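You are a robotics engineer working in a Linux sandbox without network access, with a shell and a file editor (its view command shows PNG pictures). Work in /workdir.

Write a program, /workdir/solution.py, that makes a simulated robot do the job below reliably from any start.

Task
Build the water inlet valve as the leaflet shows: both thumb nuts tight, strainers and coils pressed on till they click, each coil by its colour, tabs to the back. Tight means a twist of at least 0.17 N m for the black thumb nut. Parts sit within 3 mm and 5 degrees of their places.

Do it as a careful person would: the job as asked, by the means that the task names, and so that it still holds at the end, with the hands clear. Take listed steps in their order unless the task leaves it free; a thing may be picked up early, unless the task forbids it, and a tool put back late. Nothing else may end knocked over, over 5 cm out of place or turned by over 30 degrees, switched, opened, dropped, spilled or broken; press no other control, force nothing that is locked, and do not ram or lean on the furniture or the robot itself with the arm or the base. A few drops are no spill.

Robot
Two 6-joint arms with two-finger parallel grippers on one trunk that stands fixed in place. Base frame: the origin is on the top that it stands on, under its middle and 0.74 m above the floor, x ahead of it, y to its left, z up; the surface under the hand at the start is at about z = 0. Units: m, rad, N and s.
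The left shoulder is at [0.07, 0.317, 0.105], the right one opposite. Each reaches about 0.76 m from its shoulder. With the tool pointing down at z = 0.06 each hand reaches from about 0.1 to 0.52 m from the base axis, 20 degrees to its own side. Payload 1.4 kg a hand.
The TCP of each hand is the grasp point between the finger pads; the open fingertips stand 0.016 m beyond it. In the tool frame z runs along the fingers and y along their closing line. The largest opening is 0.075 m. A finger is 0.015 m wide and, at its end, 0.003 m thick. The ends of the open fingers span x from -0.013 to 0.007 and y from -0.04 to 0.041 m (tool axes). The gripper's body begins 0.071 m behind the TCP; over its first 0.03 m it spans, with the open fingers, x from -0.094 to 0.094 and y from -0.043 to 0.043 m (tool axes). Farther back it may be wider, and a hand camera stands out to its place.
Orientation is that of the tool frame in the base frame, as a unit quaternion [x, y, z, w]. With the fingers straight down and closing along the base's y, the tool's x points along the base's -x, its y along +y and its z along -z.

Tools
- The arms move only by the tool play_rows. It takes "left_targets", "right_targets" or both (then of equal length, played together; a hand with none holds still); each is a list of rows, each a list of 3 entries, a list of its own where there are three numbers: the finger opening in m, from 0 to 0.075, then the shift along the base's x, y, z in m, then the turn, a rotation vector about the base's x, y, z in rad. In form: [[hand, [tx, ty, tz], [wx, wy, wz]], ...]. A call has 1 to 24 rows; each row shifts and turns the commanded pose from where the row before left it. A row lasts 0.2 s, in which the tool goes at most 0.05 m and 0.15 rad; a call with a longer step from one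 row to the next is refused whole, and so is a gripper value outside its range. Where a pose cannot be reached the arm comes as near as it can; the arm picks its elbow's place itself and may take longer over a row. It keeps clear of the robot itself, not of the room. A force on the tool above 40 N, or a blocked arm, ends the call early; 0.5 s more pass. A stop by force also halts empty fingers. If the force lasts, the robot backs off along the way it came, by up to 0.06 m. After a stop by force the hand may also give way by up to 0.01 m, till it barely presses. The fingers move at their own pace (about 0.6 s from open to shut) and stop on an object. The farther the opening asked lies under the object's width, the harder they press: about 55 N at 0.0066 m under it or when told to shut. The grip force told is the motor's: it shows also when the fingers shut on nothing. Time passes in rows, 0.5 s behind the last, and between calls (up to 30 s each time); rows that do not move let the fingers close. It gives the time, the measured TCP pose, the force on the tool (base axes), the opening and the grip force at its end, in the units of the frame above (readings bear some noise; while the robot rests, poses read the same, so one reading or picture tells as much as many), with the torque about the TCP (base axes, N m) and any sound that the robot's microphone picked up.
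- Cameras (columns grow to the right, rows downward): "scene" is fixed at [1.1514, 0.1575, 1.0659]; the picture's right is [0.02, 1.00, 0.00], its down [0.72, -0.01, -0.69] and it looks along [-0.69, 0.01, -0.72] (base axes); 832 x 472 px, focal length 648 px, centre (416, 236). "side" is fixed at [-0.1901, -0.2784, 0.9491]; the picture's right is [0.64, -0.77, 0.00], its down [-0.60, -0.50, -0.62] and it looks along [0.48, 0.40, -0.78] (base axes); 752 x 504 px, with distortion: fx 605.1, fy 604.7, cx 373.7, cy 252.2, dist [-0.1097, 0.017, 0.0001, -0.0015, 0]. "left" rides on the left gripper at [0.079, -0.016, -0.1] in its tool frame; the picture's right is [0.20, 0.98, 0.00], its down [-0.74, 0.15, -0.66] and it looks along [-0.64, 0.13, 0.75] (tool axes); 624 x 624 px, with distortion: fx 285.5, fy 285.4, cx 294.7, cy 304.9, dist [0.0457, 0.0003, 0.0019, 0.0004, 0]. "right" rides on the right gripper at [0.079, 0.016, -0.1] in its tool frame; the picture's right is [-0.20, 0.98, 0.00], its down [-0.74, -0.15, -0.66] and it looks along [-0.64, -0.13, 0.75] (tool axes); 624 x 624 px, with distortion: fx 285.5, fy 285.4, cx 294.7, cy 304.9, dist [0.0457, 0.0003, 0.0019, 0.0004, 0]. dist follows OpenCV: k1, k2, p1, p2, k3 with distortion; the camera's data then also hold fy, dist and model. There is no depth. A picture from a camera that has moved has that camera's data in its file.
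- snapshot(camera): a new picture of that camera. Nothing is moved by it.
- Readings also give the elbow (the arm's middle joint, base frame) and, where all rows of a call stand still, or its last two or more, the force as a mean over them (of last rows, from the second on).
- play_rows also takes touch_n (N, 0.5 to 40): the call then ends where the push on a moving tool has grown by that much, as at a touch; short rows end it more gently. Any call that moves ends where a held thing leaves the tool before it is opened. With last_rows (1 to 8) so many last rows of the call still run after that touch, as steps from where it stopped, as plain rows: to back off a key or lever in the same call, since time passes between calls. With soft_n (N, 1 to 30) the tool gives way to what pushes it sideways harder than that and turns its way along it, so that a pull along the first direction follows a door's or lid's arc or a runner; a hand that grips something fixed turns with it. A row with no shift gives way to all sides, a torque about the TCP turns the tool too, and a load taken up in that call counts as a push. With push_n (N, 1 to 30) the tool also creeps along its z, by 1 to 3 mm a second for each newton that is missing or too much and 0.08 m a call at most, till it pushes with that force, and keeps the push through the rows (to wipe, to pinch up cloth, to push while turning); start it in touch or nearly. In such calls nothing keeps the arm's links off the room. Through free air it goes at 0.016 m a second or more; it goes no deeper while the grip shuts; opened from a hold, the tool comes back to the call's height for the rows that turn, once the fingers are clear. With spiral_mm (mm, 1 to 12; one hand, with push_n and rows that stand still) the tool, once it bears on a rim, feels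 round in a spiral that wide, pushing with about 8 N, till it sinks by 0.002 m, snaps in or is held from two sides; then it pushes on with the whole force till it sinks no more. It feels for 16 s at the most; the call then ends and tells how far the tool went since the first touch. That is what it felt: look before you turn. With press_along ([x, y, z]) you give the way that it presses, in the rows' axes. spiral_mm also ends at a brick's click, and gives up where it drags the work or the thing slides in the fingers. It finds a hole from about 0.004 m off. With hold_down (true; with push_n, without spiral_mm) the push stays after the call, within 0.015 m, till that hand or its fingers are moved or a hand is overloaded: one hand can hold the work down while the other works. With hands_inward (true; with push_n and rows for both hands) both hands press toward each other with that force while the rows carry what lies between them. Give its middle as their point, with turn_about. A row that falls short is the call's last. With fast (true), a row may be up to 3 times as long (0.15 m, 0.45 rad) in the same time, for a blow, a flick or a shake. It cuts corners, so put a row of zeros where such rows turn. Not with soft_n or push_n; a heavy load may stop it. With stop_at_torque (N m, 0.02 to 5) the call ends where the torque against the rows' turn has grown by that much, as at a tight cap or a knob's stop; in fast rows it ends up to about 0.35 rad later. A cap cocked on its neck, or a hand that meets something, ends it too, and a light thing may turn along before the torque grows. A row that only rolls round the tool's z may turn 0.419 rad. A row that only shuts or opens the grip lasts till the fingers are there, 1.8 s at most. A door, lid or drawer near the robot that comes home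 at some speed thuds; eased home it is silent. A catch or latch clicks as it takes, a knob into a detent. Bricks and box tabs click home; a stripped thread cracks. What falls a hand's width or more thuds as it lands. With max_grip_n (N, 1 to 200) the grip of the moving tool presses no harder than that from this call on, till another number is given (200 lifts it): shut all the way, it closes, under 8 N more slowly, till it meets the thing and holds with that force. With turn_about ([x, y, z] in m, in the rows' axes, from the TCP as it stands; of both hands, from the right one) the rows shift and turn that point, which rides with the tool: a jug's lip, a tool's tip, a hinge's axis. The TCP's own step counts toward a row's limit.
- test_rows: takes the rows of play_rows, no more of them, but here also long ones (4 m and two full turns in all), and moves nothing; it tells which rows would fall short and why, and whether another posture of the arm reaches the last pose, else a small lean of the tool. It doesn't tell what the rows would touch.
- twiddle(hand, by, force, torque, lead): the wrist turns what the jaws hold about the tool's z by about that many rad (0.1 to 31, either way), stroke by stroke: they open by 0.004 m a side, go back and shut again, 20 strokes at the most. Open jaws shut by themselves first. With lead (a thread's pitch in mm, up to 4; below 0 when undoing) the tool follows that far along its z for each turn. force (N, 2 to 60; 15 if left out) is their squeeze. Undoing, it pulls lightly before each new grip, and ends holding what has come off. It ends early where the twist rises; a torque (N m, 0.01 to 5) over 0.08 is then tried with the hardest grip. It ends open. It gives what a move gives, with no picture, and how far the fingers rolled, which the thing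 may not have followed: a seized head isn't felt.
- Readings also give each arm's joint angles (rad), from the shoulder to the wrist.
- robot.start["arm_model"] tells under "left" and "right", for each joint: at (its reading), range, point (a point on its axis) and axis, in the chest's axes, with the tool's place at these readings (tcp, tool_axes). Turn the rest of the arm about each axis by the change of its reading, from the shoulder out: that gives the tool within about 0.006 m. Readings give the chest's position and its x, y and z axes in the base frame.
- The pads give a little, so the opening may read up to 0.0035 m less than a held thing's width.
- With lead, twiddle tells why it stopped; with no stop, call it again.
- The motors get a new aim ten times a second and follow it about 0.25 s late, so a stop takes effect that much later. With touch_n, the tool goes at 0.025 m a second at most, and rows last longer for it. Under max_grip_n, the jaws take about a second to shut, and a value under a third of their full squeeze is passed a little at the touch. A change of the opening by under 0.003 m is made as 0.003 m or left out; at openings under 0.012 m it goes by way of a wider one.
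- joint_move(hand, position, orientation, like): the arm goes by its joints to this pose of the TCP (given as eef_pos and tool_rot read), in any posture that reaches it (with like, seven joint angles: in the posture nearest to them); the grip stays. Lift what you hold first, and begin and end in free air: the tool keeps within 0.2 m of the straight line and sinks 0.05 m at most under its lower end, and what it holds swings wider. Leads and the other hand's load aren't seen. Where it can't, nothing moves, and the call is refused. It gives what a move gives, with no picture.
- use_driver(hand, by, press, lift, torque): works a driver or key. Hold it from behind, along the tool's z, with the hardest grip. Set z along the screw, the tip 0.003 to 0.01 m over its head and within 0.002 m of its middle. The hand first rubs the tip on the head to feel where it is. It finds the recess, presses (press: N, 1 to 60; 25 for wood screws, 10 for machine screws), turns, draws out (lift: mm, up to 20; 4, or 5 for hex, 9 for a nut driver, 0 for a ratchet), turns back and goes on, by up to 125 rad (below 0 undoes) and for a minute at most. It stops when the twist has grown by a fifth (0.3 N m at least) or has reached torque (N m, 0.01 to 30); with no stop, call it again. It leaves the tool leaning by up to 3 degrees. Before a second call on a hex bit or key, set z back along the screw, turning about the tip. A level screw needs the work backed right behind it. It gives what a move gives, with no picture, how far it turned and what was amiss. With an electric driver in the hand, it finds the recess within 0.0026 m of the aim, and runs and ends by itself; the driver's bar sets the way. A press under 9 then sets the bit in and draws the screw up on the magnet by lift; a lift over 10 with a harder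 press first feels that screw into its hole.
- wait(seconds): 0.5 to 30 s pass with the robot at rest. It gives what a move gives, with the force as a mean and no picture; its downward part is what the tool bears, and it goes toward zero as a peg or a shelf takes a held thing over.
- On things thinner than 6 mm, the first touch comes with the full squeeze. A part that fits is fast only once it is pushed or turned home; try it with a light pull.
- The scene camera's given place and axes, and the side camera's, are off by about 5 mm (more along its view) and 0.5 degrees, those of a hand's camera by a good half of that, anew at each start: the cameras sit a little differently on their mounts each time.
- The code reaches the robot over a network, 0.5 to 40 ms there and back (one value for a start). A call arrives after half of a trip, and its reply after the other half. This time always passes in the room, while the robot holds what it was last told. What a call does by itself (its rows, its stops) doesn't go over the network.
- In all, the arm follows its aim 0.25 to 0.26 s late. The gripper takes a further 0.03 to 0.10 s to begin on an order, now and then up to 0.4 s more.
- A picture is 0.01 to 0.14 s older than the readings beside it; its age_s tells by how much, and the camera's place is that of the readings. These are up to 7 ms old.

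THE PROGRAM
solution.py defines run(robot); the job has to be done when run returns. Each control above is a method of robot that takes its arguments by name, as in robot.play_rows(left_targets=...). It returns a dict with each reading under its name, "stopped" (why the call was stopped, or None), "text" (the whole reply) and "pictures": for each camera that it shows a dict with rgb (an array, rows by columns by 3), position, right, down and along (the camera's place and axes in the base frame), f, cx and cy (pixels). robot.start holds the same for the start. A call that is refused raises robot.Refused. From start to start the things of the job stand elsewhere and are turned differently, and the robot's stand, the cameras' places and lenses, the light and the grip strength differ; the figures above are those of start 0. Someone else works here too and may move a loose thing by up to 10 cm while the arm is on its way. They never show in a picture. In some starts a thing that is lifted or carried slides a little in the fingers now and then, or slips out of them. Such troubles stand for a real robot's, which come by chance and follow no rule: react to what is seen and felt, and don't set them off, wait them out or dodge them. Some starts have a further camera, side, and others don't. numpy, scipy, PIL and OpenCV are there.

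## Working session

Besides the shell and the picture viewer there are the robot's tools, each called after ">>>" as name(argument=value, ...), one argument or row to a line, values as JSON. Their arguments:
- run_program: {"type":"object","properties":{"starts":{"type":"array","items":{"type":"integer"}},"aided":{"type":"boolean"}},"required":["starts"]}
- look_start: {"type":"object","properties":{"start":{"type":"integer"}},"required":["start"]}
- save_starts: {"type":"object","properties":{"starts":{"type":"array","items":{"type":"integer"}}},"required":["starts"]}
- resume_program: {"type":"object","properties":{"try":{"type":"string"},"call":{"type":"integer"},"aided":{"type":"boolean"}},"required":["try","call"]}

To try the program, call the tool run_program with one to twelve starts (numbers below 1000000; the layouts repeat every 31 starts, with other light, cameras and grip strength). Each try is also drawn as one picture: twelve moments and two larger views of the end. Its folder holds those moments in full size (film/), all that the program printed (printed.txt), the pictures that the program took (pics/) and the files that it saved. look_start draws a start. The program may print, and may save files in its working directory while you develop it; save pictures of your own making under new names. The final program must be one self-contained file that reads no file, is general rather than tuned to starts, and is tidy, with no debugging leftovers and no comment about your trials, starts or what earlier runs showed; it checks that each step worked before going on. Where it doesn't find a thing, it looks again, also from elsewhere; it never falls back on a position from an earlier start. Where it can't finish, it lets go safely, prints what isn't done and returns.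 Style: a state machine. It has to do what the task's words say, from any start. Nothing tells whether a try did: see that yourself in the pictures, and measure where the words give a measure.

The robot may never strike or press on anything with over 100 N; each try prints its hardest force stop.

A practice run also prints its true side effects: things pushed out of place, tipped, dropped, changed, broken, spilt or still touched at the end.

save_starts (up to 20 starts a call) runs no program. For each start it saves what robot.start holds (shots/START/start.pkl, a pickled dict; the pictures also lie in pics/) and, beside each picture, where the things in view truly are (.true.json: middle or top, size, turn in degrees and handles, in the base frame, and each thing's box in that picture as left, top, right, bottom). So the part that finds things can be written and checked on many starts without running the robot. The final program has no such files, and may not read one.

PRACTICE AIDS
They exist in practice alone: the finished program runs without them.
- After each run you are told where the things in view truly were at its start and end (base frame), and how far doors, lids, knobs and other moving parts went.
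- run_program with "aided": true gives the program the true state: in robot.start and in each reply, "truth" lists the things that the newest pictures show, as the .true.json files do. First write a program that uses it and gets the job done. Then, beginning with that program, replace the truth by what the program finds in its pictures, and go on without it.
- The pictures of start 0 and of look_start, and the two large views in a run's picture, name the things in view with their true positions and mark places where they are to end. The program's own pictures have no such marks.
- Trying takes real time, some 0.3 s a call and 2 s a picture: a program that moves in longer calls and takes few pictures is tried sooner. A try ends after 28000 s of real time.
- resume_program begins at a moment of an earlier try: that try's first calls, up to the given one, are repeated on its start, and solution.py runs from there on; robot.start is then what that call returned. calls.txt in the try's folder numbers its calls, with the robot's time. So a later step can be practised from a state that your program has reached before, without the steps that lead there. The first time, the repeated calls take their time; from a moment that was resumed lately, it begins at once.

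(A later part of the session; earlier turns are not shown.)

```bash
cd /workdir && cat src/f_bench.py
```

```text
# ------------------------------------------------------------------ what is known about the bench

@dataclass(eq=False)
class Part:
    """A loose part where it was last seen."""
    kind: Kind
    pose: np.ndarray
    spurned: list = field(default_factory=list)  # grasps that did not work on it
    doubted: bool = False                        # it may be gone from there

    @property
    def position(self):
        return self.pose[:3, 3]

    @property
    def upright(self):
        """The pose that it would have if it were righted about where it is gripped."""
        grip = UP * (self.kind.tips + 4 * MM)
        return standing(apply(self.pose, grip) - grip, yaw_of(self.pose))


@dataclass(eq=False)
class Seat:
    """A place on the valve for one part."""
    kind: Kind
    position: np.ndarray
    done: bool = False

    def pose(self, turn=0.0, height=None):
        """The part's pose in the valve's frame: home, or with its foot at that height."""
        return standing([*self.position[:2], self.position[2] if height is None else height], turn)

    def holds(self, T):
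        """Whether a part with that pose in the valve's frame is home."""
        error = difference(self.pose(), T)
        return np.linalg.norm(error[:3]) < 2.6 * MM and np.linalg.norm(error[3:]) < 4.5 * DEG

    def __str__(self):
        return f"{self.kind.name} at {self.position[0] / MM:+.0f} mm"


class Bench:
    """The arms, the valve and the loose parts, and the looking that keeps them up to date."""

    TRAVEL = 0.135  # height of the TCP at which an empty hand clears everything

    def __init__(self, robot):
        self.robot = robot
        self.arms = [Arm(robot, side) for side in ("left", "right")]
        self.builder = self.helper = self.active = None
        self.chance = np.random.default_rng(0)
        self.valve, self.valve_lost = None, False
        self.parts, self.trays, self.blocked = [], [], []
        self.seats = [Seat(kind, np.array([x * MM, y * MM, kind.seated])) for kind, x, y in LEAFLET]

    def assembly(self, pending=False, exact=False):
        return assembled(sum(seat.done for seat in self.seats), pending, exact)

    def clearance(self, points, but=None):
        """The least distance from the points to the valve, the trays' rims and the loose parts."""
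        middle = points.mean(0)
        reach = np.linalg.norm(points - middle, axis=1).max() + 0.05
        things = [(self.assembly(), self.valve, 0.13)] + [(TRAY, T, 0.19) for T in self.trays]
        things += [(p.kind.shape, p.pose, p.kind.span + 0.03) for p in self.parts if p is not but]
        return min([shape.distance(apply(inv(T), points)).min() for shape, T, size in things
                    if apart(T[:3, 3], middle) < reach + size], default=1.0)

    def on_tray(self, point, margin=0.0):
        return any(np.abs(apply(inv(T), point)[:2]).max() < 0.135 + margin for T in self.trays)

    def over_valve(self, point, margin=0.0):
        return bool((np.abs(apply(inv(self.valve), point)[:2]) < np.array([0.11, 0.054]) + margin).all())

    def in_context(self, shape, T):
        """A part's shape at the pose T; on the valve, that is in the way of the view."""
        if self.over_valve(T[:3, 3]):
            return shape.joined(self.assembly(), apply(inv(T), self.valve[:3, 3]), edges=False)
        return shape

    def lacks(self, kind, parts):
        """Whether more parts of that kind are needed than are among these."""
        return sum(part.kind is kind for part in parts) < sum(s.kind is kind and not s.done for s in self.seats)

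    def note(self, found, older):
        """Lists the parts just found, and then older ones as long as any are lacking."""
        self.parts = list(found)
        for old in older:
            twins = [part for part in found if apart(part.position, old.position) < 0.02]
            if twins:
                twins[0].spurned = old.spurned
            elif not old.doubted and self.lacks(old.kind, self.parts):
                self.parts.append(old)

    # Moving about.

    def park(self, arm):
        azimuth = np.sign(arm.base[1]) * 0.6
        position = arm.base + 0.27 * np.array([np.cos(azimuth), np.sin(azimuth), 0]) + UP * 0.15
        arm.anchor()
        arm.follow(arm.route(arm.q, arm.reaching(pose(pointing_down(azimuth, 0.1), position)), self.TRAVEL))
        self.active = None

    def make_room(self, arm):
        """Only one arm at a time is away from its parking place."""
        if self.active not in (None, arm):
            self.park(self.active)

    def travel(self, arm, goal, height=TRAVEL):
        """Goes up, across and down, and comes to rest for a picture."""
        self.make_room(arm)
        self.active = arm
        arm.anchor()
        if not arm.follow(arm.route(arm.q, goal, height), still=3):
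            raise Setback(f"the {arm.side} arm was stopped on its way")

    # Pictures.

    def picture(self, arm):
        view = View(self.robot.snapshot(camera=arm.side)["pictures"][arm.side])
        view.arm, view.joints, view.tool = arm, arm.link, arm.pose()
        view.camera = view.tool @ arm.mount
        view.hide(gripper_hulls(arm.gap), view.tool)
        return view

    def viewpoints(self, arm, spots):
        """A few arm postures, others each time, from which the camera shows all the spots."""
        probe = View(self.robot.start["pictures"][arm.side])
        probe.camera = arm.mount
        probe.hide(gripper_hulls(OPEN), np.eye(4))
        around = spots + 0.022 * np.array([[1, 0, 0], [-1, 0, 0], [0, 1, 0], [0, -1, 0]])[:, None]
        options = []
        for (radius, height, lean), turn in product(((0.19, 0.15, -0.1), (0.25, 0.18, 0.02), (0.33, 0.18, 0.2)),
                                                    (-1.3, -0.65, 0, 0.65, 1.3)):
            ahead = arm.reaching(pose(pointing_down(turn, lean), arm.base + [radius, 0, height]))
            for azimuth in np.arange(-1.6, 1.6, 0.16) + self.chance.uniform(0, 0.16):
                q = ahead + np.eye(6)[0] * azimuth * np.sign(arm.chain.axes[0, 2])
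                tool = arm.pose(q)
                if apart(tool[:3, 3], (0, 0)) > 0.19 and arm.chain.margin(q) > 0.04:
                    probe.camera = tool @ arm.mount
                    rays = spots - probe.camera[:3, 3]
                    steep = np.hypot(rays[:, 0], rays[:, 1]) < -1.15 * rays[:, 2]
                    options.append((azimuth, q, steep & probe.sees(probe.project(around)).all(0)))
        chosen, unseen = [], np.ones(len(spots), bool)
        while options:
            azimuth, q, shown = options.pop(np.argmax([(shown & unseen).sum() for _, _, shown in options]))
            if (shown & unseen).sum() <= len(spots) / 500:
                break
            if arm.allows(arm.route(arm.q, q, self.TRAVEL), OPEN):
                chosen.append((azimuth, q))
                unseen &= ~shown
        return [q for _, q in sorted(chosen, key=lambda entry: entry[0] * -np.sign(arm.base[1]))]

    def survey(self, around=None, radius=0.14):
        """Pictures of all that the arms can reach, or of the ground near one point."""
        spots = np.mgrid[0:0.461:0.02, -0.75:0.751:0.02, 0.015:1].reshape(3, -1).T
        if around is not None:
            spots = spots[np.linalg.norm(spots[:, :2] - around[:2], axis=1) < radius]
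        distances = np.array([np.linalg.norm(spots - arm.base, axis=1) for arm in self.arms])
        views = []
        for arm, distance in zip(self.arms, distances):
            own = spots[(distance == distances.min(0)) & (distance > 0.075) & (distance < 0.47)]
            if len(own):
                self.make_room(arm)
                arm.opening = OPEN
                for q in self.viewpoints(arm, own):
                    self.travel(arm, q)
                    views.append(self.picture(arm))
        return views

    def calibrate_mount(self, arm, picture):
        """Finds from the fingers' outline how the camera truly sits on the gripper."""
        view, shape = View(picture), finger_shape(arm.gap)
        tool = arm.read_pose
        _, pixels, normals = shape.outline(view, tool)
        shift = best_shift(view, pixels, normals, 14)[0] / view.focal * 0.13
        mount = inv(tool) @ view.camera
        found = fit(view, shape, tool, [0.004] * 3 + [2 * MM] * 3, mount[:3, 3], (5, 4, 3, 2, 2, 1.5, 1, 1),
                    np.r_[0, 0, 0, mount[:3, :2] @ shift])
        arm.mount = arm.fingers_mount = inv(found.pose) @ view.camera if found.quality > 0.5 else mount
        return found.quality > 0.5

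    def lock_valve(self, view, guess, pending=False):
        """The valve's pose as this view shows it, or None.  If it isn't near the guess, the camera
        may point some degrees aside, so the outline is sought all round."""
        shape, eye = self.assembly(pending), view.camera[:3, 3]
        doubt = np.array([1 * DEG] * 3 + [4 * MM] * 3)
        found = fit(view, shape, guess, doubt, widths=(7, 5, 4, 3, 2, 1.5, 1, 1))
        options = []
        for turn, farther in product((-8, -4, 0, 4, 8), (-0.06, 0, 0.06)) if found.quality < 0.62 else ():
            start = shifted(stepped(guess, [0, 0, turn * DEG, 0, 0, 0]), (guess[:3, 3] - eye) * farther)
            _, pixels, normals = shape.outline(view, start)
            if len(pixels) > 60:
                shift, score = best_shift(view, pixels, normals, 60)
                swing = rot(np.cross(view.ray(pixels.mean(0)), view.ray(pixels.mean(0) + shift)))
                options.append((score, pose(swing, eye - swing @ eye) @ start))
        for _, start in sorted(options, key=lambda option: -option[0])[:5]:
            other = fit(view, shape, start, 4 * doubt, widths=(5, 4, 4, 3, 3, 2, 2, 1.5, 1, 1))
            if other.quality > found.quality + 0.02 and other.count > 60:
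                found = other
            if found.quality > 0.7:
                break
        expected = np.linalg.norm(difference(found.pose, guess) * np.repeat([1, 0.15], 3)) < 8 * MM
        if found.quality < (0.4 if expected else 0.47) or found.count < 60:
            return None
        return fit(view, self.assembly(pending, exact=True), found.pose, doubt, widths=(1.5, 1, 1)).pose

    def find_valve(self, views, pending=False):
        """Where the valve stands, as far as a camera that may point a little aside can tell; or None."""
        shape, yaws = self.assembly(pending), np.arange(72) * 5 * DEG
        candidates = [(score, guess, top.view) for top in overheads(views)
                      for score, guess in seek([top], shape, yaws, 4 * MM, count=2)]
        for _, guess, view in sorted(candidates, key=lambda candidate: -candidate[0])[:4]:
            if self.lock_valve(view, guess, pending) is not None:
                return guess
        return None

    def follow_valve(self, view, pending=False):
        """The valve's pose as this view shows it; it is also noted as where the valve now stands."""
        valve = self.lock_valve(view, self.valve, pending)
        self.valve_lost = valve is None
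        if self.valve_lost:
            raise Setback("the valve is not where it was")
        self.valve = standing([*valve[:2, 3], 0], yaw_of(valve))
        return valve

    def refind_valve(self):
        """Looks for the valve round its last place; the fingers keep what they hold."""
        spots = self.valve[:3, 3] + np.mgrid[-0.1:0.101:0.02, -0.12:0.121:0.02, 0.03:1].reshape(3, -1).T
        for q in self.viewpoints(self.builder, spots[spots[:, 0] < TABLE[1, 0]]):
            self.travel(self.builder, q, 0.15)
            view = self.picture(self.builder)
            guess = self.find_valve([view])
            if guess is not None:
                self.valve = guess
                self.follow_valve(view)
                return
        raise Setback("the valve is not to be seen")

    def in_seat(self, seat, view):
        """The pose, in the valve's frame, of the part that this view shows in or on the seat; or None."""
        kind, valve, fits = seat.kind, self.follow_valve(view, pending=True), []
        tilts = [np.zeros(2)] + [lean * DEG * np.array([np.cos(way), np.sin(way)])
                                 for lean in {PLATE: (), DIAPHRAGM: (10, 22)}.get(kind, (8,)) for way in ALL_ROUND[::4]]
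        for height, tilt in product(np.arange(kind.seated, kind.mouths[0] + 3 * MM, 3 * MM), tilts):
            place = seat.pose(0, height)
            shape = kind.shape.joined(self.assembly(), -place[:3, 3], edges=False)
            guess = valve @ stepped(place, [*tilt, 0, 0, 0, 0])
            doubt = [1.5 * DEG + np.hypot(*tilt) / 4] * 2 + [1e-4 if kind.grips is None else 5 * DEG, MM, MM, 2 * MM]
            fits.append(fit(view, shape, guess, doubt, widths=(3, 2, 2, 1.5, 1, 1)))
        home, best = fits[0], best_of(fits)
        clear = home.quality > max(0.45, best.quality - 0.12)
        if seat.holds(inv(valve) @ home.pose) and (clear or home.quality > 0.5 and recognise(view, kind, home.pose)):
            return inv(valve) @ home.pose
        T = inv(valve) @ best.pose
        likely = best.quality > 0.5 and T[2, 3] > kind.seated - 2 * MM and recognise(view, kind, best.pose) is kind
        return T if likely else None

    def valve_viewpoints(self, arm, target):
        """Arm postures, well apart from each other, from which the camera shows the target."""
        toward = arm.azimuth(target)
        probe = View(self.robot.start["pictures"][arm.side])
        found = []
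        for radius in (0.21, 0.27, 0.33, 0.39):
            for aside in (-0.7, -0.35, 0, 0.35, 0.7):
                for turn in (-1.4, -0.9, -0.45, 0, 0.45, 0.9, 1.4):
                    for height, lean in ((0.125, 0.0), (0.17, 0.2), (0.15, 0.4), (0.2, 0.55)):
                        azimuth = toward + aside
                        position = arm.base + [radius * np.cos(azimuth), radius * np.sin(azimuth), height]
                        tool = pose(pointing_down(azimuth + turn, lean), position)
                        probe.camera = tool @ arm.mount
                        column, row = probe.project(target)
                        if 0.17 < position[0] < 0.37 and 140 < column < 460 and 100 < row < 270:
                            q = arm.joints_for(tool)
                            if q is not None and arm.chain.margin(q) > 0.05:
                                found.append((apart(probe.camera[:3, 3], target) + 0.1 * lean, q))
        chosen = [q for _, q in sorted(found, key=lambda entry: entry[0])[:1]]
        while found and len(chosen) < 8:
            novelty = lambda entry: min(np.linalg.norm((entry[1] - q) * [2, 2, 1, 1, 1, 0.7]) for q in chosen) - entry[0]
            chosen.append(max(found, key=novelty)[1])
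        return chosen

    def calibrate_joints(self, arm, guess):
        """Finds the joints' offsets from views of the valve, which lies flat and still; gives its pose."""
        sightings = []
        for count, q in enumerate(self.valve_viewpoints(arm, guess[:3, 3] + UP * 0.03)):
            self.travel(arm, q)
            view = self.picture(arm)
            seen = self.lock_valve(view, guess)
            if seen is None:
                if count > 1 and not sightings:
                    break
                continue
            sightings.append((arm.link + arm.FLEX * arm.chain.gravity(arm.link), inv(view.camera) @ seen))
            guess, misfit = self.solve_offsets(arm, sightings, seen)
            if misfit > 5:
                sightings = sightings[-1:]
                guess, _ = self.solve_offsets(arm, sightings, seen)
            if len(sightings) == 5:
                break
        if len(sightings) < 2:
            raise Setback(f"the {arm.side} camera does not find the valve")
        if self.valve is not None:
            arm.stand = self.valve @ inv(guess) @ arm.stand
        return guess

    @staticmethod
    def solve_offsets(arm, sightings, guess):
        """Sets the arm's offsets and the camera's turn about the fingers; gives the valve's pose
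        and the worst misfit in pixels."""
        marks = np.array([(x, y, z) for x in (-90, 90) for y, z in ((-50, 10), (15, 45), (50, 10))]) * MM

        def pixels(valve):
            p = apply(valve, marks)
            return 285 * p[:, :2] / p[:, 2:]

        def mount(x):
            return pose(rot(x[10:]), -UP * 10 * MM) @ shifted(arm.fingers_mount, UP * 10 * MM)

        def misfits(x):
            valve = standing(x[6:9], x[9])
            return np.array([pixels(inv(arm.chain.pose(q + x[:6]) @ mount(x)) @ valve) - pixels(seen)
                             for q, seen in sightings])

        prior = np.r_[1e3, [25] * 5, 0, 0, 700, 0, [170] * 3]
        x = least_squares(lambda x: np.r_[0.6 * misfits(x).ravel(), prior * x],
                          np.r_[arm.offset, guess[:2, 3], 0, yaw_of(guess), 0, 0, 0], max_nfev=10).x
        arm.offset, arm.stand, arm.mount = x[:6], pose(None, -UP * x[8]), mount(x)
        return standing([x[6], x[7], 0], x[9]), np.abs(misfits(x)).max()
```

```bash
cd /workdir && sed -n 1,270p src/g_hands.py
```

```text
# ----------------------------------------------------------------------------------- handling

LOOK = 22 * MM  # how far above a part's top the fingertips wait while the camera looks at it

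# Twists in N m as they are read, which is with up to 0.15 N m of the joints' friction.  The lesser
# one counts where the pads slip on the knurl before the other is reached.
AMPLE_TWIST, LEAST_TWIST = 0.45, 0.34
ROUND_NUT = 35 * MM  # the fingers' opening between strokes


@dataclass
class Grasp:
    """How an arm takes a part: the tool's heading against the part, and its lean.  Where the tool
    has to stand aside, along the closing line, one finger draws the part in as they shut."""
    arm: Arm
    kind: Kind
    heading: float
    lean: float = 0.0
    aside: float = 0.0
    spare: float = 20 * MM  # how much wider than the part the fingers open
    cost: float = 0.0

    @property
    def opening(self):
        return self.kind.width + self.spare + 2 * abs(self.aside)

    @property
    def sweep(self):
        """Openings that the fingers pass through as they shut."""
        return np.arange(self.opening, 0 if self.aside else self.kind.width, -12 * MM)

    def tool(self, lower=0.0):
        """The tool's pose in the part's frame."""
        R = pointing_down(self.heading, self.lean)
        height = self.kind.tips - lower + 4 * MM + 3 * MM * abs(self.lean)
        return pose(R, UP * height - R[:, 2] * (TIP - 4 * MM) + R[:, 1] * self.aside)


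class Planner:
    """Chooses grasps, wrist turns and places that the arms can reach with the fingers clear."""

    LEANS = (0, -0.23, 0.23, -0.46, 0.46, -0.69)

    def __init__(self, bench):
        self.bench = bench

    def cost(self, arm, tool, gaps, but=None, rise=0.012):
        """How awkward a tool pose is with these openings; None if it can't be had, also when raised by rise."""
        q = arm.joints_for(tool)
        if q is None or arm.chain.margin(q) < 0.07:
            return None
        q = arm.joints_for(shifted(tool, UP * rise), q)
        if q is None or arm.chain.margin(q) < 0.04:
            return None
        points = apply(tool, np.vstack([hand_points(gap) for gap in gaps]))
        room = self.bench.clearance(points, but)
        if room < 1.0 * MM:
            return None
        toward_leaflet = max(0.0, (points @ [1, 0, -0.4]).max() - 0.42)
        return (0.15 * abs(q[5]) + 3 * max(0.0, 0.25 - arm.chain.margin(q)) + max(0.0, 9 - room / MM) / 4
                + 10 * toward_leaflet)

    def feasible(self, arm, tool, gap, rise=0.03):
        """Asks the robot whether it gets there and has some room to correct, without meeting itself."""
        self.bench.make_room(arm)
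        try:
            goal, outward = arm.reaching(tool), arm.outward(tool[:3, 3])
            asides = [np.cross(UP, outward), -UP, -np.cross(UP, outward)] + [UP * k - outward for k in (0, 4, 8, 12)]
            room = [arm.reaching(shifted(tool, 7 * MM * aside), goal) for aside in asides]
            way = arm.route(arm.q, arm.reaching(shifted(tool, UP * rise), goal), Bench.TRAVEL)
            return arm.allows(way[::-(len(way) // 16 + 1)][::-1] + [goal] + room, gap)
        except Setback:
            return False

    def can_take(self, grasp, T):
        return self.feasible(grasp.arm, T @ grasp.tool(), grasp.opening)

    def picks(self, arm, part, leans=(0,)):
        """The grasps of a part by an arm, the best first."""
        kind, grasps = part.kind, []
        if apart(arm.base, part.position) > 0.55:
            return grasps
        cramped = len(leans) > 1 and kind is not PLATE and apart(arm.base, part.position) < 0.14
        for heading in ALL_ROUND if kind.grips is None else kind.grips:
            outward = np.sign(np.sin(arm.azimuth(part.position) - yaw_of(part.pose) - heading))
            tried = sum(g.arm is arm and abs(np.sin(g.heading - heading)) < 0.6 for g in part.spurned)
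            askew = 0 if kind.grips is None else abs(np.sin(2 * heading))
            for lean, off_centre, spare in product(leans, range(1 + cramped), (20 * MM, 11 * MM)):
                grasp = Grasp(arm, kind, heading, lean, off_centre * outward * (OPEN - kind.width - spare) / 2, spare)
                cost = self.cost(arm, part.upright @ grasp.tool(), grasp.sweep, part)
                if cost is not None:
                    grasp.cost = cost + 2 * abs(lean) + 3 * off_centre + 2 * (spare < 15 * MM) + 0.4 * askew + 3 * tried
                    grasps.append(grasp)
        return sorted(grasps, key=lambda grasp: grasp.cost)

    def fitting(self, grasp, seat):
        """The least awkward turn for a part so held to go into its seat: (cost, turn), or None."""
        kind, options = grasp.kind, []
        for turn in ALL_ROUND if kind.turns is None else kind.turns:
            tool = self.bench.valve @ seat.pose(turn, kind.seated + kind.slide) @ grasp.tool()
            cost = self.cost(grasp.arm, tool, [kind.width + 5 * MM], rise=kind.mouths[0] - kind.seated + 2 * MM)
            if cost is not None:
                options.append((cost + 0.3 * abs(np.cos(turn + grasp.heading)), turn, tool))
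        return next(((cost, turn) for cost, turn, tool in sorted(options, key=lambda option: option[0])
                     if self.feasible(grasp.arm, tool, kind.width)), None)

    def fittings(self, seat):
        """For each heading of the builder's tool on a part that can go into the seat: (cost, turn)."""
        kind, builder = seat.kind, self.bench.builder
        if kind.grips is None:
            best = self.fitting(Grasp(builder, kind, 0.0), seat)
            return {heading: (best[0], best[1] - heading) for heading in ALL_ROUND if best}
        found = {heading: self.fitting(Grasp(builder, kind, heading), seat) for heading in kind.grips}
        return {heading: best for heading, best in found.items() if best}

    def direct(self, part, fittings):
        """The builder's best upright grasp that leads straight into the seat, or None."""
        grasps = [grasp for grasp in self.picks(self.bench.builder, part) if grasp.heading in fittings]
        grasps.sort(key=lambda grasp: grasp.cost + fittings[grasp.heading][0])
        return next((grasp for grasp in grasps if self.can_take(grasp, part.upright)), None)

    def any_grasp(self, part):
        """The best grasp by either arm, leaning if it has to."""
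        grasps = [grasp for arm in self.bench.arms for grasp in self.picks(arm, part, self.LEANS)]
        grasps.sort(key=lambda grasp: grasp.cost)
        return next((grasp for grasp in grasps if self.can_take(grasp, part.upright)), None)

    def free_places(self, kind, but=None):
        """Poses on the bare table where a part has room round it, those between the arms first."""
        bench = self.bench
        length = kind.span + 0.014
        footprint = np.mgrid[-length:length + MM:length / 6, 0:1, 0.008:1].reshape(3, -1).T
        spots = np.mgrid[0.11:0.42:0.02, -0.3:0.301:0.02, 0:1].reshape(3, -1).T
        strain = lambda spot: (sum(max(0.0, apart(spot, arm.base) - 0.3) for arm in bench.arms)
                               + max(0.0, 0.17 - apart(spot, (0, 0))))
        for room in (0.045, 0.03):
            for spot in sorted(spots, key=strain):
                if (bench.on_tray(spot) or not 0.17 < apart(spot, bench.builder.base) < 0.43
                        or any(apart(spot, other) < 0.05 for other in bench.blocked)):
                    continue
                places = [standing(spot, yaw) for yaw in ALL_ROUND]
                places = [T for T in places if bench.clearance(apply(T, footprint), but) > room]
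                if places:
                    yield places

    def staging(self, grasp, part, fittings):
        """Where the part, so held, is best put down for the builder to take it into its seat."""
        kind = grasp.kind
        for places in self.free_places(kind, part):
            options = []
            for T in places:
                cost = self.cost(grasp.arm, T @ grasp.tool(), [kind.width + 20 * MM], part)
                if cost is None:
                    continue
                next_grasps = [] if kind.grips is None else self.picks(self.bench.builder, Part(kind, T))
                onward = [g.cost + fittings[g.heading][0] for g in next_grasps if g.heading in fittings]
                if onward or kind.grips is None:
                    options.append((cost + min(onward, default=0.0), T))
            for _, T in sorted(options, key=lambda option: option[0])[:4]:
                if self.can_take(grasp, T) and self.direct(Part(kind, T), fittings):
                    return T
        return None


class Hand:
    """An arm at work on one part."""

    def __init__(self, bench, grasp):
        self.bench, self.grasp, self.arm, self.kind = bench, grasp, grasp.arm, grasp.kind
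        self.held = None   # the part's pose in the tool's frame
        self.grip_gap = 0.0

    # Taking.

    def locate(self, view, guess, close):
        """A loose part's pose as this view shows it, or None; from close up it is known quite well."""
        kind, shape = self.kind, self.bench.in_context(self.kind.shape, guess)
        doubt = [0.7 * DEG, 0.7 * DEG, 1e-4 if kind.grips is None else 10 * DEG, 5 * MM, 5 * MM, 3 * MM]

        def measure(turns):
            start = snap(view, shape, [stepped(guess, [0, 0, t * DEG, 0, 0, 0]) for t in turns], 8 if close else 22)
            return fit(view, shape, start, doubt, widths=(3, 3, 2, 2, 1.5, 1, 1))

        found = measure((0,) if kind.grips is None else (-4, 0, 4) if kind is PLATE or close else (-10, 0, 10))
        if kind in COILS and not close:
            turned = measure(range(0, 360, 10))
            found = turned if turned.quality > found.quality + 0.07 else found
        return found.pose if found.quality > (0.38 if close else 0.43) else None

    def grasp_pose(self, part):
        """The fingertips reach past the plate's lower face where that is off the table."""
        return part.upright @ self.grasp.tool(3 * MM if self.kind is PLATE and part.position[2] > 10 * MM else 0)

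    def approach(self, part):
        """Brings the open fingers round the part; tells whether it is still turned as was planned for."""
        arm, kind, yaw = self.arm, self.kind, yaw_of(part.pose)
        arm.opening = self.grasp.opening
        rise = UP * (kind.top - kind.tips + LOOK)
        self.bench.travel(arm, arm.reaching(shifted(self.grasp_pose(part), rise)))
        self.look_at(part, close=False)
        if abs(wrap(yaw_of(part.pose) - yaw)) > 20 * DEG:
            return False
        above = shifted(self.grasp_pose(part), UP * 3 * MM)
        if not (arm.line(shifted(above, 0.6 * rise)) and arm.line(above, still=2)):
            raise Setback("the fingers were stopped on their way down")
        self.look_at(part, close=True)
        return True

    def look_at(self, part, close):
        seen = self.locate(self.bench.picture(self.arm), part.pose, close)
        if seen is None:
            raise Setback(f"the {self.kind.name} is no longer where it was")
        part.pose = seen

    def surround(self, part):
        """Brings the open fingers to just where they are to shut; gives the tool's pose."""
        goal, leeway = self.grasp_pose(part), max(2 * MM, 0.2 * (self.kind.top - self.kind.tips))
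        for upward in (0.35 * leeway, 0.7 * leeway):
            self.arm.settle(goal, 1.0 * MM, upward, 1.2 * DEG, tries=10)
            error = difference(goal, self.arm.pose())
            if np.hypot(*error[:2]) < 3.5 * MM and abs(error[2]) < leeway:
                return self.arm.pose()
        raise Setback(f"the fingers did not get round the {self.kind.name}")

    def take(self, part):
        """Shuts the fingers on the part.  If they meet a wider bit of it, they were too low; if none, too high."""
        arm, kind = self.arm, self.kind
        for _ in range(2):
            before = self.surround(part)
            arm.grip(0.0)
            if -4.5 * MM < arm.gap - kind.width < 2.5 * MM:
                break
            part.pose = shifted(part.pose, UP * np.sign(arm.gap - kind.width) * 2.5 * MM)
            arm.grip(self.grasp.opening)
        else:
            raise Setback(f"the fingers did not close on the {kind.name}")
        self.grip_gap = arm.gap
        held = inv(before) @ part.pose
        held[1, 3] -= apply(held, self.pivot)[1]
        if kind is PLATE:
            held[:3, :3] = self.grasp.tool()[:3, :3].T
        self.held = held

    def lift(self):
        """Raises the part clear of the table or of its seat, and looks at how it is held."""
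        foot = self.foot()[:3, 3]
        if self.bench.over_valve(foot):
            self.arm.rise(max(0.0, self.kind.mouths[0] + 9 * MM - foot[2]), pace=0.2)
        else:
            self.arm.rise(25 * MM)
        self.check_hold()
        self.look_in_hand(self.bench.picture(self.arm), fresh=True)

    @property
    def pivot(self):
        """The point of the part that lies between the fingertips."""
        return UP * min(self.kind.tips + 4 * MM, self.kind.top / 2 + self.kind.tips / 2)

    # Carrying.

    def holding(self):
        return self.held is not None and abs(self.arm.gap - self.grip_gap) < 2.5 * MM

    def check_hold(self):
        if not self.holding():
            raise Setback(f"the {self.kind.name} slipped out of the fingers")

    def foot(self):
```

```bash
cd /workdir && sed -n 271,520p src/g_hands.py
```

```text
        return self.arm.pose() @ self.held

    def carry(self, target, height):
        """Takes the part to the pose target, with its foot at least height over the table on the way."""
        arm = self.arm
        try:
            self.bench.travel(arm, arm.reaching(target @ inv(self.held)), height + (arm.pose() - self.foot())[2, 3])
        finally:
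            self.check_hold()

    def look_in_hand(self, view, fresh=False):
        """Measures how the part sits in the fingers, and hides it for what else is looked for.
        An earlier measure stands till another one is clearly better, as when the part has slid."""
        shape, guess = self.kind.shape, view.tool @ self.held
        doubt = np.array([DEG, DEG, 1e-4 if self.kind.grips is None else 3 * DEG] + [1.5 * MM] * 3)
        wide_doubt = 3 * doubt
        if self.kind is DIAPHRAGM:  # rubber gives in the grip, so its size tells little of its distance
            shape = shape.squashed(self.held[1, :3], (13 * MM - self.arm.gap) / (29 * MM))
            doubt[5] = 0.3 * MM
        measure = lambda guess, doubt: fit(view, shape, guess, doubt, self.pivot, (2, 1.5, 1, 1))
        known = fit(view, shape, guess, doubt / 30, self.pivot, (1,))
        found = best_of([measure(guess, doubt), measure(snap(view, shape, [guess], 7), doubt)])
        slid = lambda: found.quality > max(0.45, 1.7 * known.quality)
        if found.quality < 0.55 or slid():
            pivot = apply(self.held, self.pivot)
            swung = [view.tool @ pose(rot([0, tilt * DEG, 0]), pivot) @ shifted(self.held, -pivot)
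                     for tilt in range(-32, 33, 8)]
            other = best_of([measure(snap(view, shape, [T], 20), wide_doubt) for T in swung])
            fooled = self.kind is DIAPHRAGM and not recognise(view, DIAPHRAGM, other.pose)  # by a bowl's edge
            found = other if other.quality > found.quality + 0.1 and not fooled else found
        if fresh or slid():
            self.held = inv(view.tool) @ found.pose
        view.hide(shape.hulls(), view.tool @ self.held)

    # Putting down.

    def lower(self, target):
        """Lowers the part straight onto the pose target and a little beyond; gives how far it stops short."""
        self.arm.line(shifted(target, -UP * 1.5 * MM) @ inv(self.held), pace=0.15)
        return self.foot()[2, 3] - target[2, 3]

    def bear(self, force, q=None):
        """Presses straight down from the readings q; tells whether the arm went through with it."""
        arm = self.arm
        aim = arm.bearing(arm.q if q is None else q, force)
        return arm.play([arm.aim + (aim - arm.aim) * share for share in (1 / 3, 2 / 3, 1, 1)])

    def open(self):
        """Eases off and opens the fingers as far as there is room."""
        arm = self.arm
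        arm.play([arm.q])
        roomy = lambda gap: self.bench.clearance(apply(arm.pose(), hand_points(gap))) > 2.5 * MM
        arm.grip(next(filter(roomy, self.kind.width + np.array([20, 14, 9]) * MM), self.kind.width + 5 * MM))

    def let_go(self):
        self.open()
        self.held = None
        self.arm.anchor()
        self.arm.rise(self.kind.top - self.kind.tips + LOOK, pace=0.3)

    def set_down(self, target):
        """Puts the part on the table; gives its pose there."""
        arm = self.arm
        self.carry(shifted(target, UP * 25 * MM), 0.1)
        self.look_in_hand(self.bench.picture(arm))
        arm.line(shifted(target, UP * 8 * MM) @ inv(self.held))
        arm.settle(shifted(target, UP * 7 * MM) @ inv(self.held), 4 * MM, 3 * MM, 0.7 * DEG)
        if self.lower(shifted(target, -UP * 1.5 * MM)) > 11 * MM:
            self.bench.blocked.append(target[:3, 3])
            raise Setback(f"something is in the way of the {self.kind.name}")
        self.check_hold()
        placed = self.foot()
        self.let_go()
        return standing(placed[:3, 3], yaw_of(placed))

    # Fitting.

    def sight(self):
        """One picture tells both how the part is held and where the valve is; gives the valve's pose."""
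        self.check_hold()
        view = self.bench.picture(self.arm)
        self.look_in_hand(view)
        if tilt_of(self.grasp.tool() @ self.held) > 10 * DEG:
            raise Setback(f"the {self.kind.name} has swung in the fingers")
        return self.bench.follow_valve(view)

    def sinking(self, depth):
        """The turn of the shoulder alone that lowers the part by depth, and the level drift it brings."""
        twist = self.arm.chain.jacobian(self.arm.link + self.arm.offset)[1][:, 1]
        way = twist[:3] + np.cross(twist[3:], (self.foot() - self.arm.pose())[:3, 3])
        angle = -depth / way[2]
        return angle, way * angle * [1, 1, 0]

    def align(self, place):
        """Holds the part over a place on the valve till a picture shows that the shoulder alone
        will lower it in; gives that place's pose."""
        for look in range(8):
            mouth = self.sight() @ place
            error = difference(self.foot(), mouth)
            landing = error[:3] + self.sinking(error[2] + MM)[1]
            miss = np.hypot(*landing[:2]) + abs(error[5]) * self.kind.span
            if (miss < (0.5 + 0.04 * look) * MM and 0.3 * MM < error[2] < 4.5 * MM
                    and np.linalg.norm(error[3:]) < 1.5 * DEG):
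                break
            goal = shifted(mouth, UP * 2.5 * MM - self.sinking(3.5 * MM)[1])
            self.arm.settle(goal @ inv(self.held), 0.3 * MM, 0.9 * MM, 0.8 * DEG,
                            0.15 * DEG if self.kind.span else 0.8 * DEG, tries=16)
            self.arm.play([self.arm.aim])
        return mouth

    def learn_from_rim(self, place):
        """A part that bears on the rim is level with it, which tells its distance from the camera."""
        rim = self.sight() @ place
        sight_line = self.held[:3, 3] - self.arm.mount[:3, 3]
        sight_line /= (self.arm.pose()[:3, :3] @ sight_line)[2]
        rise = rim[2, 3] - self.foot()[2, 3]
        if abs(rise) < 3.5 * MM:
            self.held = shifted(self.held, sight_line * rise)

    def enter(self, mouth, place):
        """Lowers the part into the mouth by the shoulder alone; tells whether it went in."""
        arm, shoulder = self.arm, np.eye(6)[1]
        start, height = arm.q + shoulder * arm.FRICTION[1], self.foot()[2, 3] - mouth[2, 3]
        for depths in (np.linspace(-height, 5 * MM, 5), (6.5 * MM, 8 * MM)):
            arm.play([start + shoulder * self.sinking(height + depth)[0] for depth in [*depths, depths[-1]]])
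            if mouth[2, 3] - self.foot()[2, 3] > 3 * MM:
                return True
        if self.kind.grips is None:
            self.learn_from_rim(place)
        arm.play([start - shoulder * (2 * arm.FRICTION[1] + self.sinking(MM)[0])] * 2)
        arm.anchor()
        return False

    def insert(self, seat, turn):
        """Takes the part through the mouths of its seat and down as far as it goes by itself."""
        kind = self.kind
        self.carry(self.bench.valve @ seat.pose(turn, kind.mouths[0] + 9 * MM), 0.1)
        mouth, self.arm.clicks = None, 0
        for height in kind.mouths:
            if mouth is not None:
                self.arm.line(shifted(mouth, UP * (height + 6 * MM - mouth[2, 3])) @ inv(self.held), 0.15, still=2)
            for scatter in (0, 0, 0.3, 0.4, 0.5, 0.7, 0.9):
                place = shifted(seat.pose(turn, height), self.bench.chance.normal(0, scatter * MM, 3) * [1, 1, 0])
                mouth = self.align(place)
                if self.enter(mouth, place):
                    break
            else:
                raise Setback(f"the {seat} does not go in")
        rest = shifted(mouth, UP * (kind.seated + kind.slide - kind.mouths[-1]))
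        short = self.lower(rest)
        if kind is not DIAPHRAGM:
            self.bear(3)
            short = self.foot()[2, 3] - rest[2, 3]
        self.check_hold()
        if short > (6 if kind.fasten == "press" else 3.5) * MM:
            raise Setback(f"the {seat} stops short")
        return rest

    def press(self):
        """Presses harder and harder till the part clicks; tells whether it did."""
        arm, q = self.arm, self.arm.q
        for force in np.arange(6, 50, 3):
            if not self.bear(force, q) or arm.clicks or arm.force[2] > 35:
                break
        self.bear(0, q)
        return arm.clicks > 0

    def get_on_top(self, rest):
        """Lets the part go where it rests and sets the fingertips on its rim."""
        arm = self.arm
        on_top = pose(pointing_down(heading_of(arm.pose())), rest[:3, 3] + UP * (self.kind.top + TIP))
        self.open()
        arm.anchor()
        arm.line(shifted(on_top, UP * 9 * MM), pace=0.3)
        arm.settle(shifted(on_top, UP * 7 * MM), 1.0 * MM, 1.5 * MM)
        arm.grip(self.kind.width - 8 * MM)
        arm.line(shifted(on_top, -UP * MM), pace=0.15)

    # Screwing: the tool swings about the nut's axis; swing is its turn from pointing outward, clockwise.

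    def swung(self, axis, swing):
        return pose(pointing_down(self.arm.azimuth(axis) - swing), axis)

    def swing(self, axis):
        return wrap(self.arm.azimuth(axis) - heading_of(self.arm.pose()))

    def arc(self, axis, end):
        start, path = self.swing(axis), [self.arm.q]
        for swing in np.linspace(start, end, int(abs(end - start) / 0.14) + 2)[1:]:
            path.append(self.arm.reaching(self.swung(axis, swing), path[-1]))
        return path[1:]

    def swing_limit(self, axis, side):
        """How far the tool can swing to that side and open there."""
        arm, swing = self.arm, self.swing(axis)
        for limit in side * np.arange(1.6, side * swing, -0.1):
            path = self.arc(axis, limit + 0.15 * side)
            if self.roomy(axis, limit) and min(map(arm.chain.margin, path)) > 0.03 and arm.allows(path, ROUND_NUT):
                return limit
        return swing

    def roomy(self, axis, swing):
        points = apply(self.swung(axis, swing), hand_points(ROUND_NUT))
        return self.bench.clearance(points[points[:, 2] > NUT.mouths[0]]) > 4.5 * MM

    def regrip(self, axis, swing):
        """Lets the nut go and takes it again at that swing; the fingers hop, to keep off the next tube."""
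        arm = self.arm
        arm.play([arm.q])
        arm.grip(ROUND_NUT)
        arm.anchor()
        hop = self.arc(axis + UP * 8 * MM, swing)
        over = arm.reaching(self.swung(axis + UP * 8 * MM, self.swing(axis)), arm.q)
        arm.follow([over, over, *hop, hop[-1], arm.reaching(self.swung(axis, swing), hop[-1])])
        arm.settle(self.swung(axis, swing), 1.5 * MM, 1.5 * MM, 2 * DEG)
        arm.grip(0.0)
        self.check_hold()

    def tighten(self, axis, limit):
        """Turns on in small steps till the twist is ample; gives the greatest twist that was read."""
        arm, most = self.arm, 0.0
        for swing in np.arange(self.swing(axis), limit, 4 * DEG)[1:]:
            moved = arm.play([arm.reaching(self.swung(axis, swing), arm.q)] * 2)
            most = max(most, arm.torque[2])
            if most > AMPLE_TWIST or not moved:
                break
        return most

    def screw(self, rest):
        """Runs the nut down stroke by stroke and tightens it; tells whether it got tight."""
        arm = self.arm
        axis = rest[:3, 3] + UP * (TIP + 5.5 * MM - self.kind.slide)
        first, last = self.swing_limit(axis, -1), self.swing_limit(axis, 1)
        turned, twists = 0.0, []
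        while turned < 70 and last - first > 0.5:
            self.regrip(axis, first)
            path = self.arc(axis, last)
            if turned < 5:
                self.bear(2)
                path = [arm.bearing(q, 2) for q in path]
            ran = arm.play(path, stop_at_torque=0.1)
            turned += max(0.5, self.swing(axis) - first)
            if not ran and turned > 15:
                starts = np.arange(min(-0.5, last - 1.2), first, -0.1)
                self.regrip(axis, next((start for start in starts if self.roomy(axis, start)), first))
                twists.append(self.tighten(axis, min(last, 0.9)))
                if twists[-1] > AMPLE_TWIST or min([0.0, *twists][-2:]) > LEAST_TWIST:
                    return True
        return False
```

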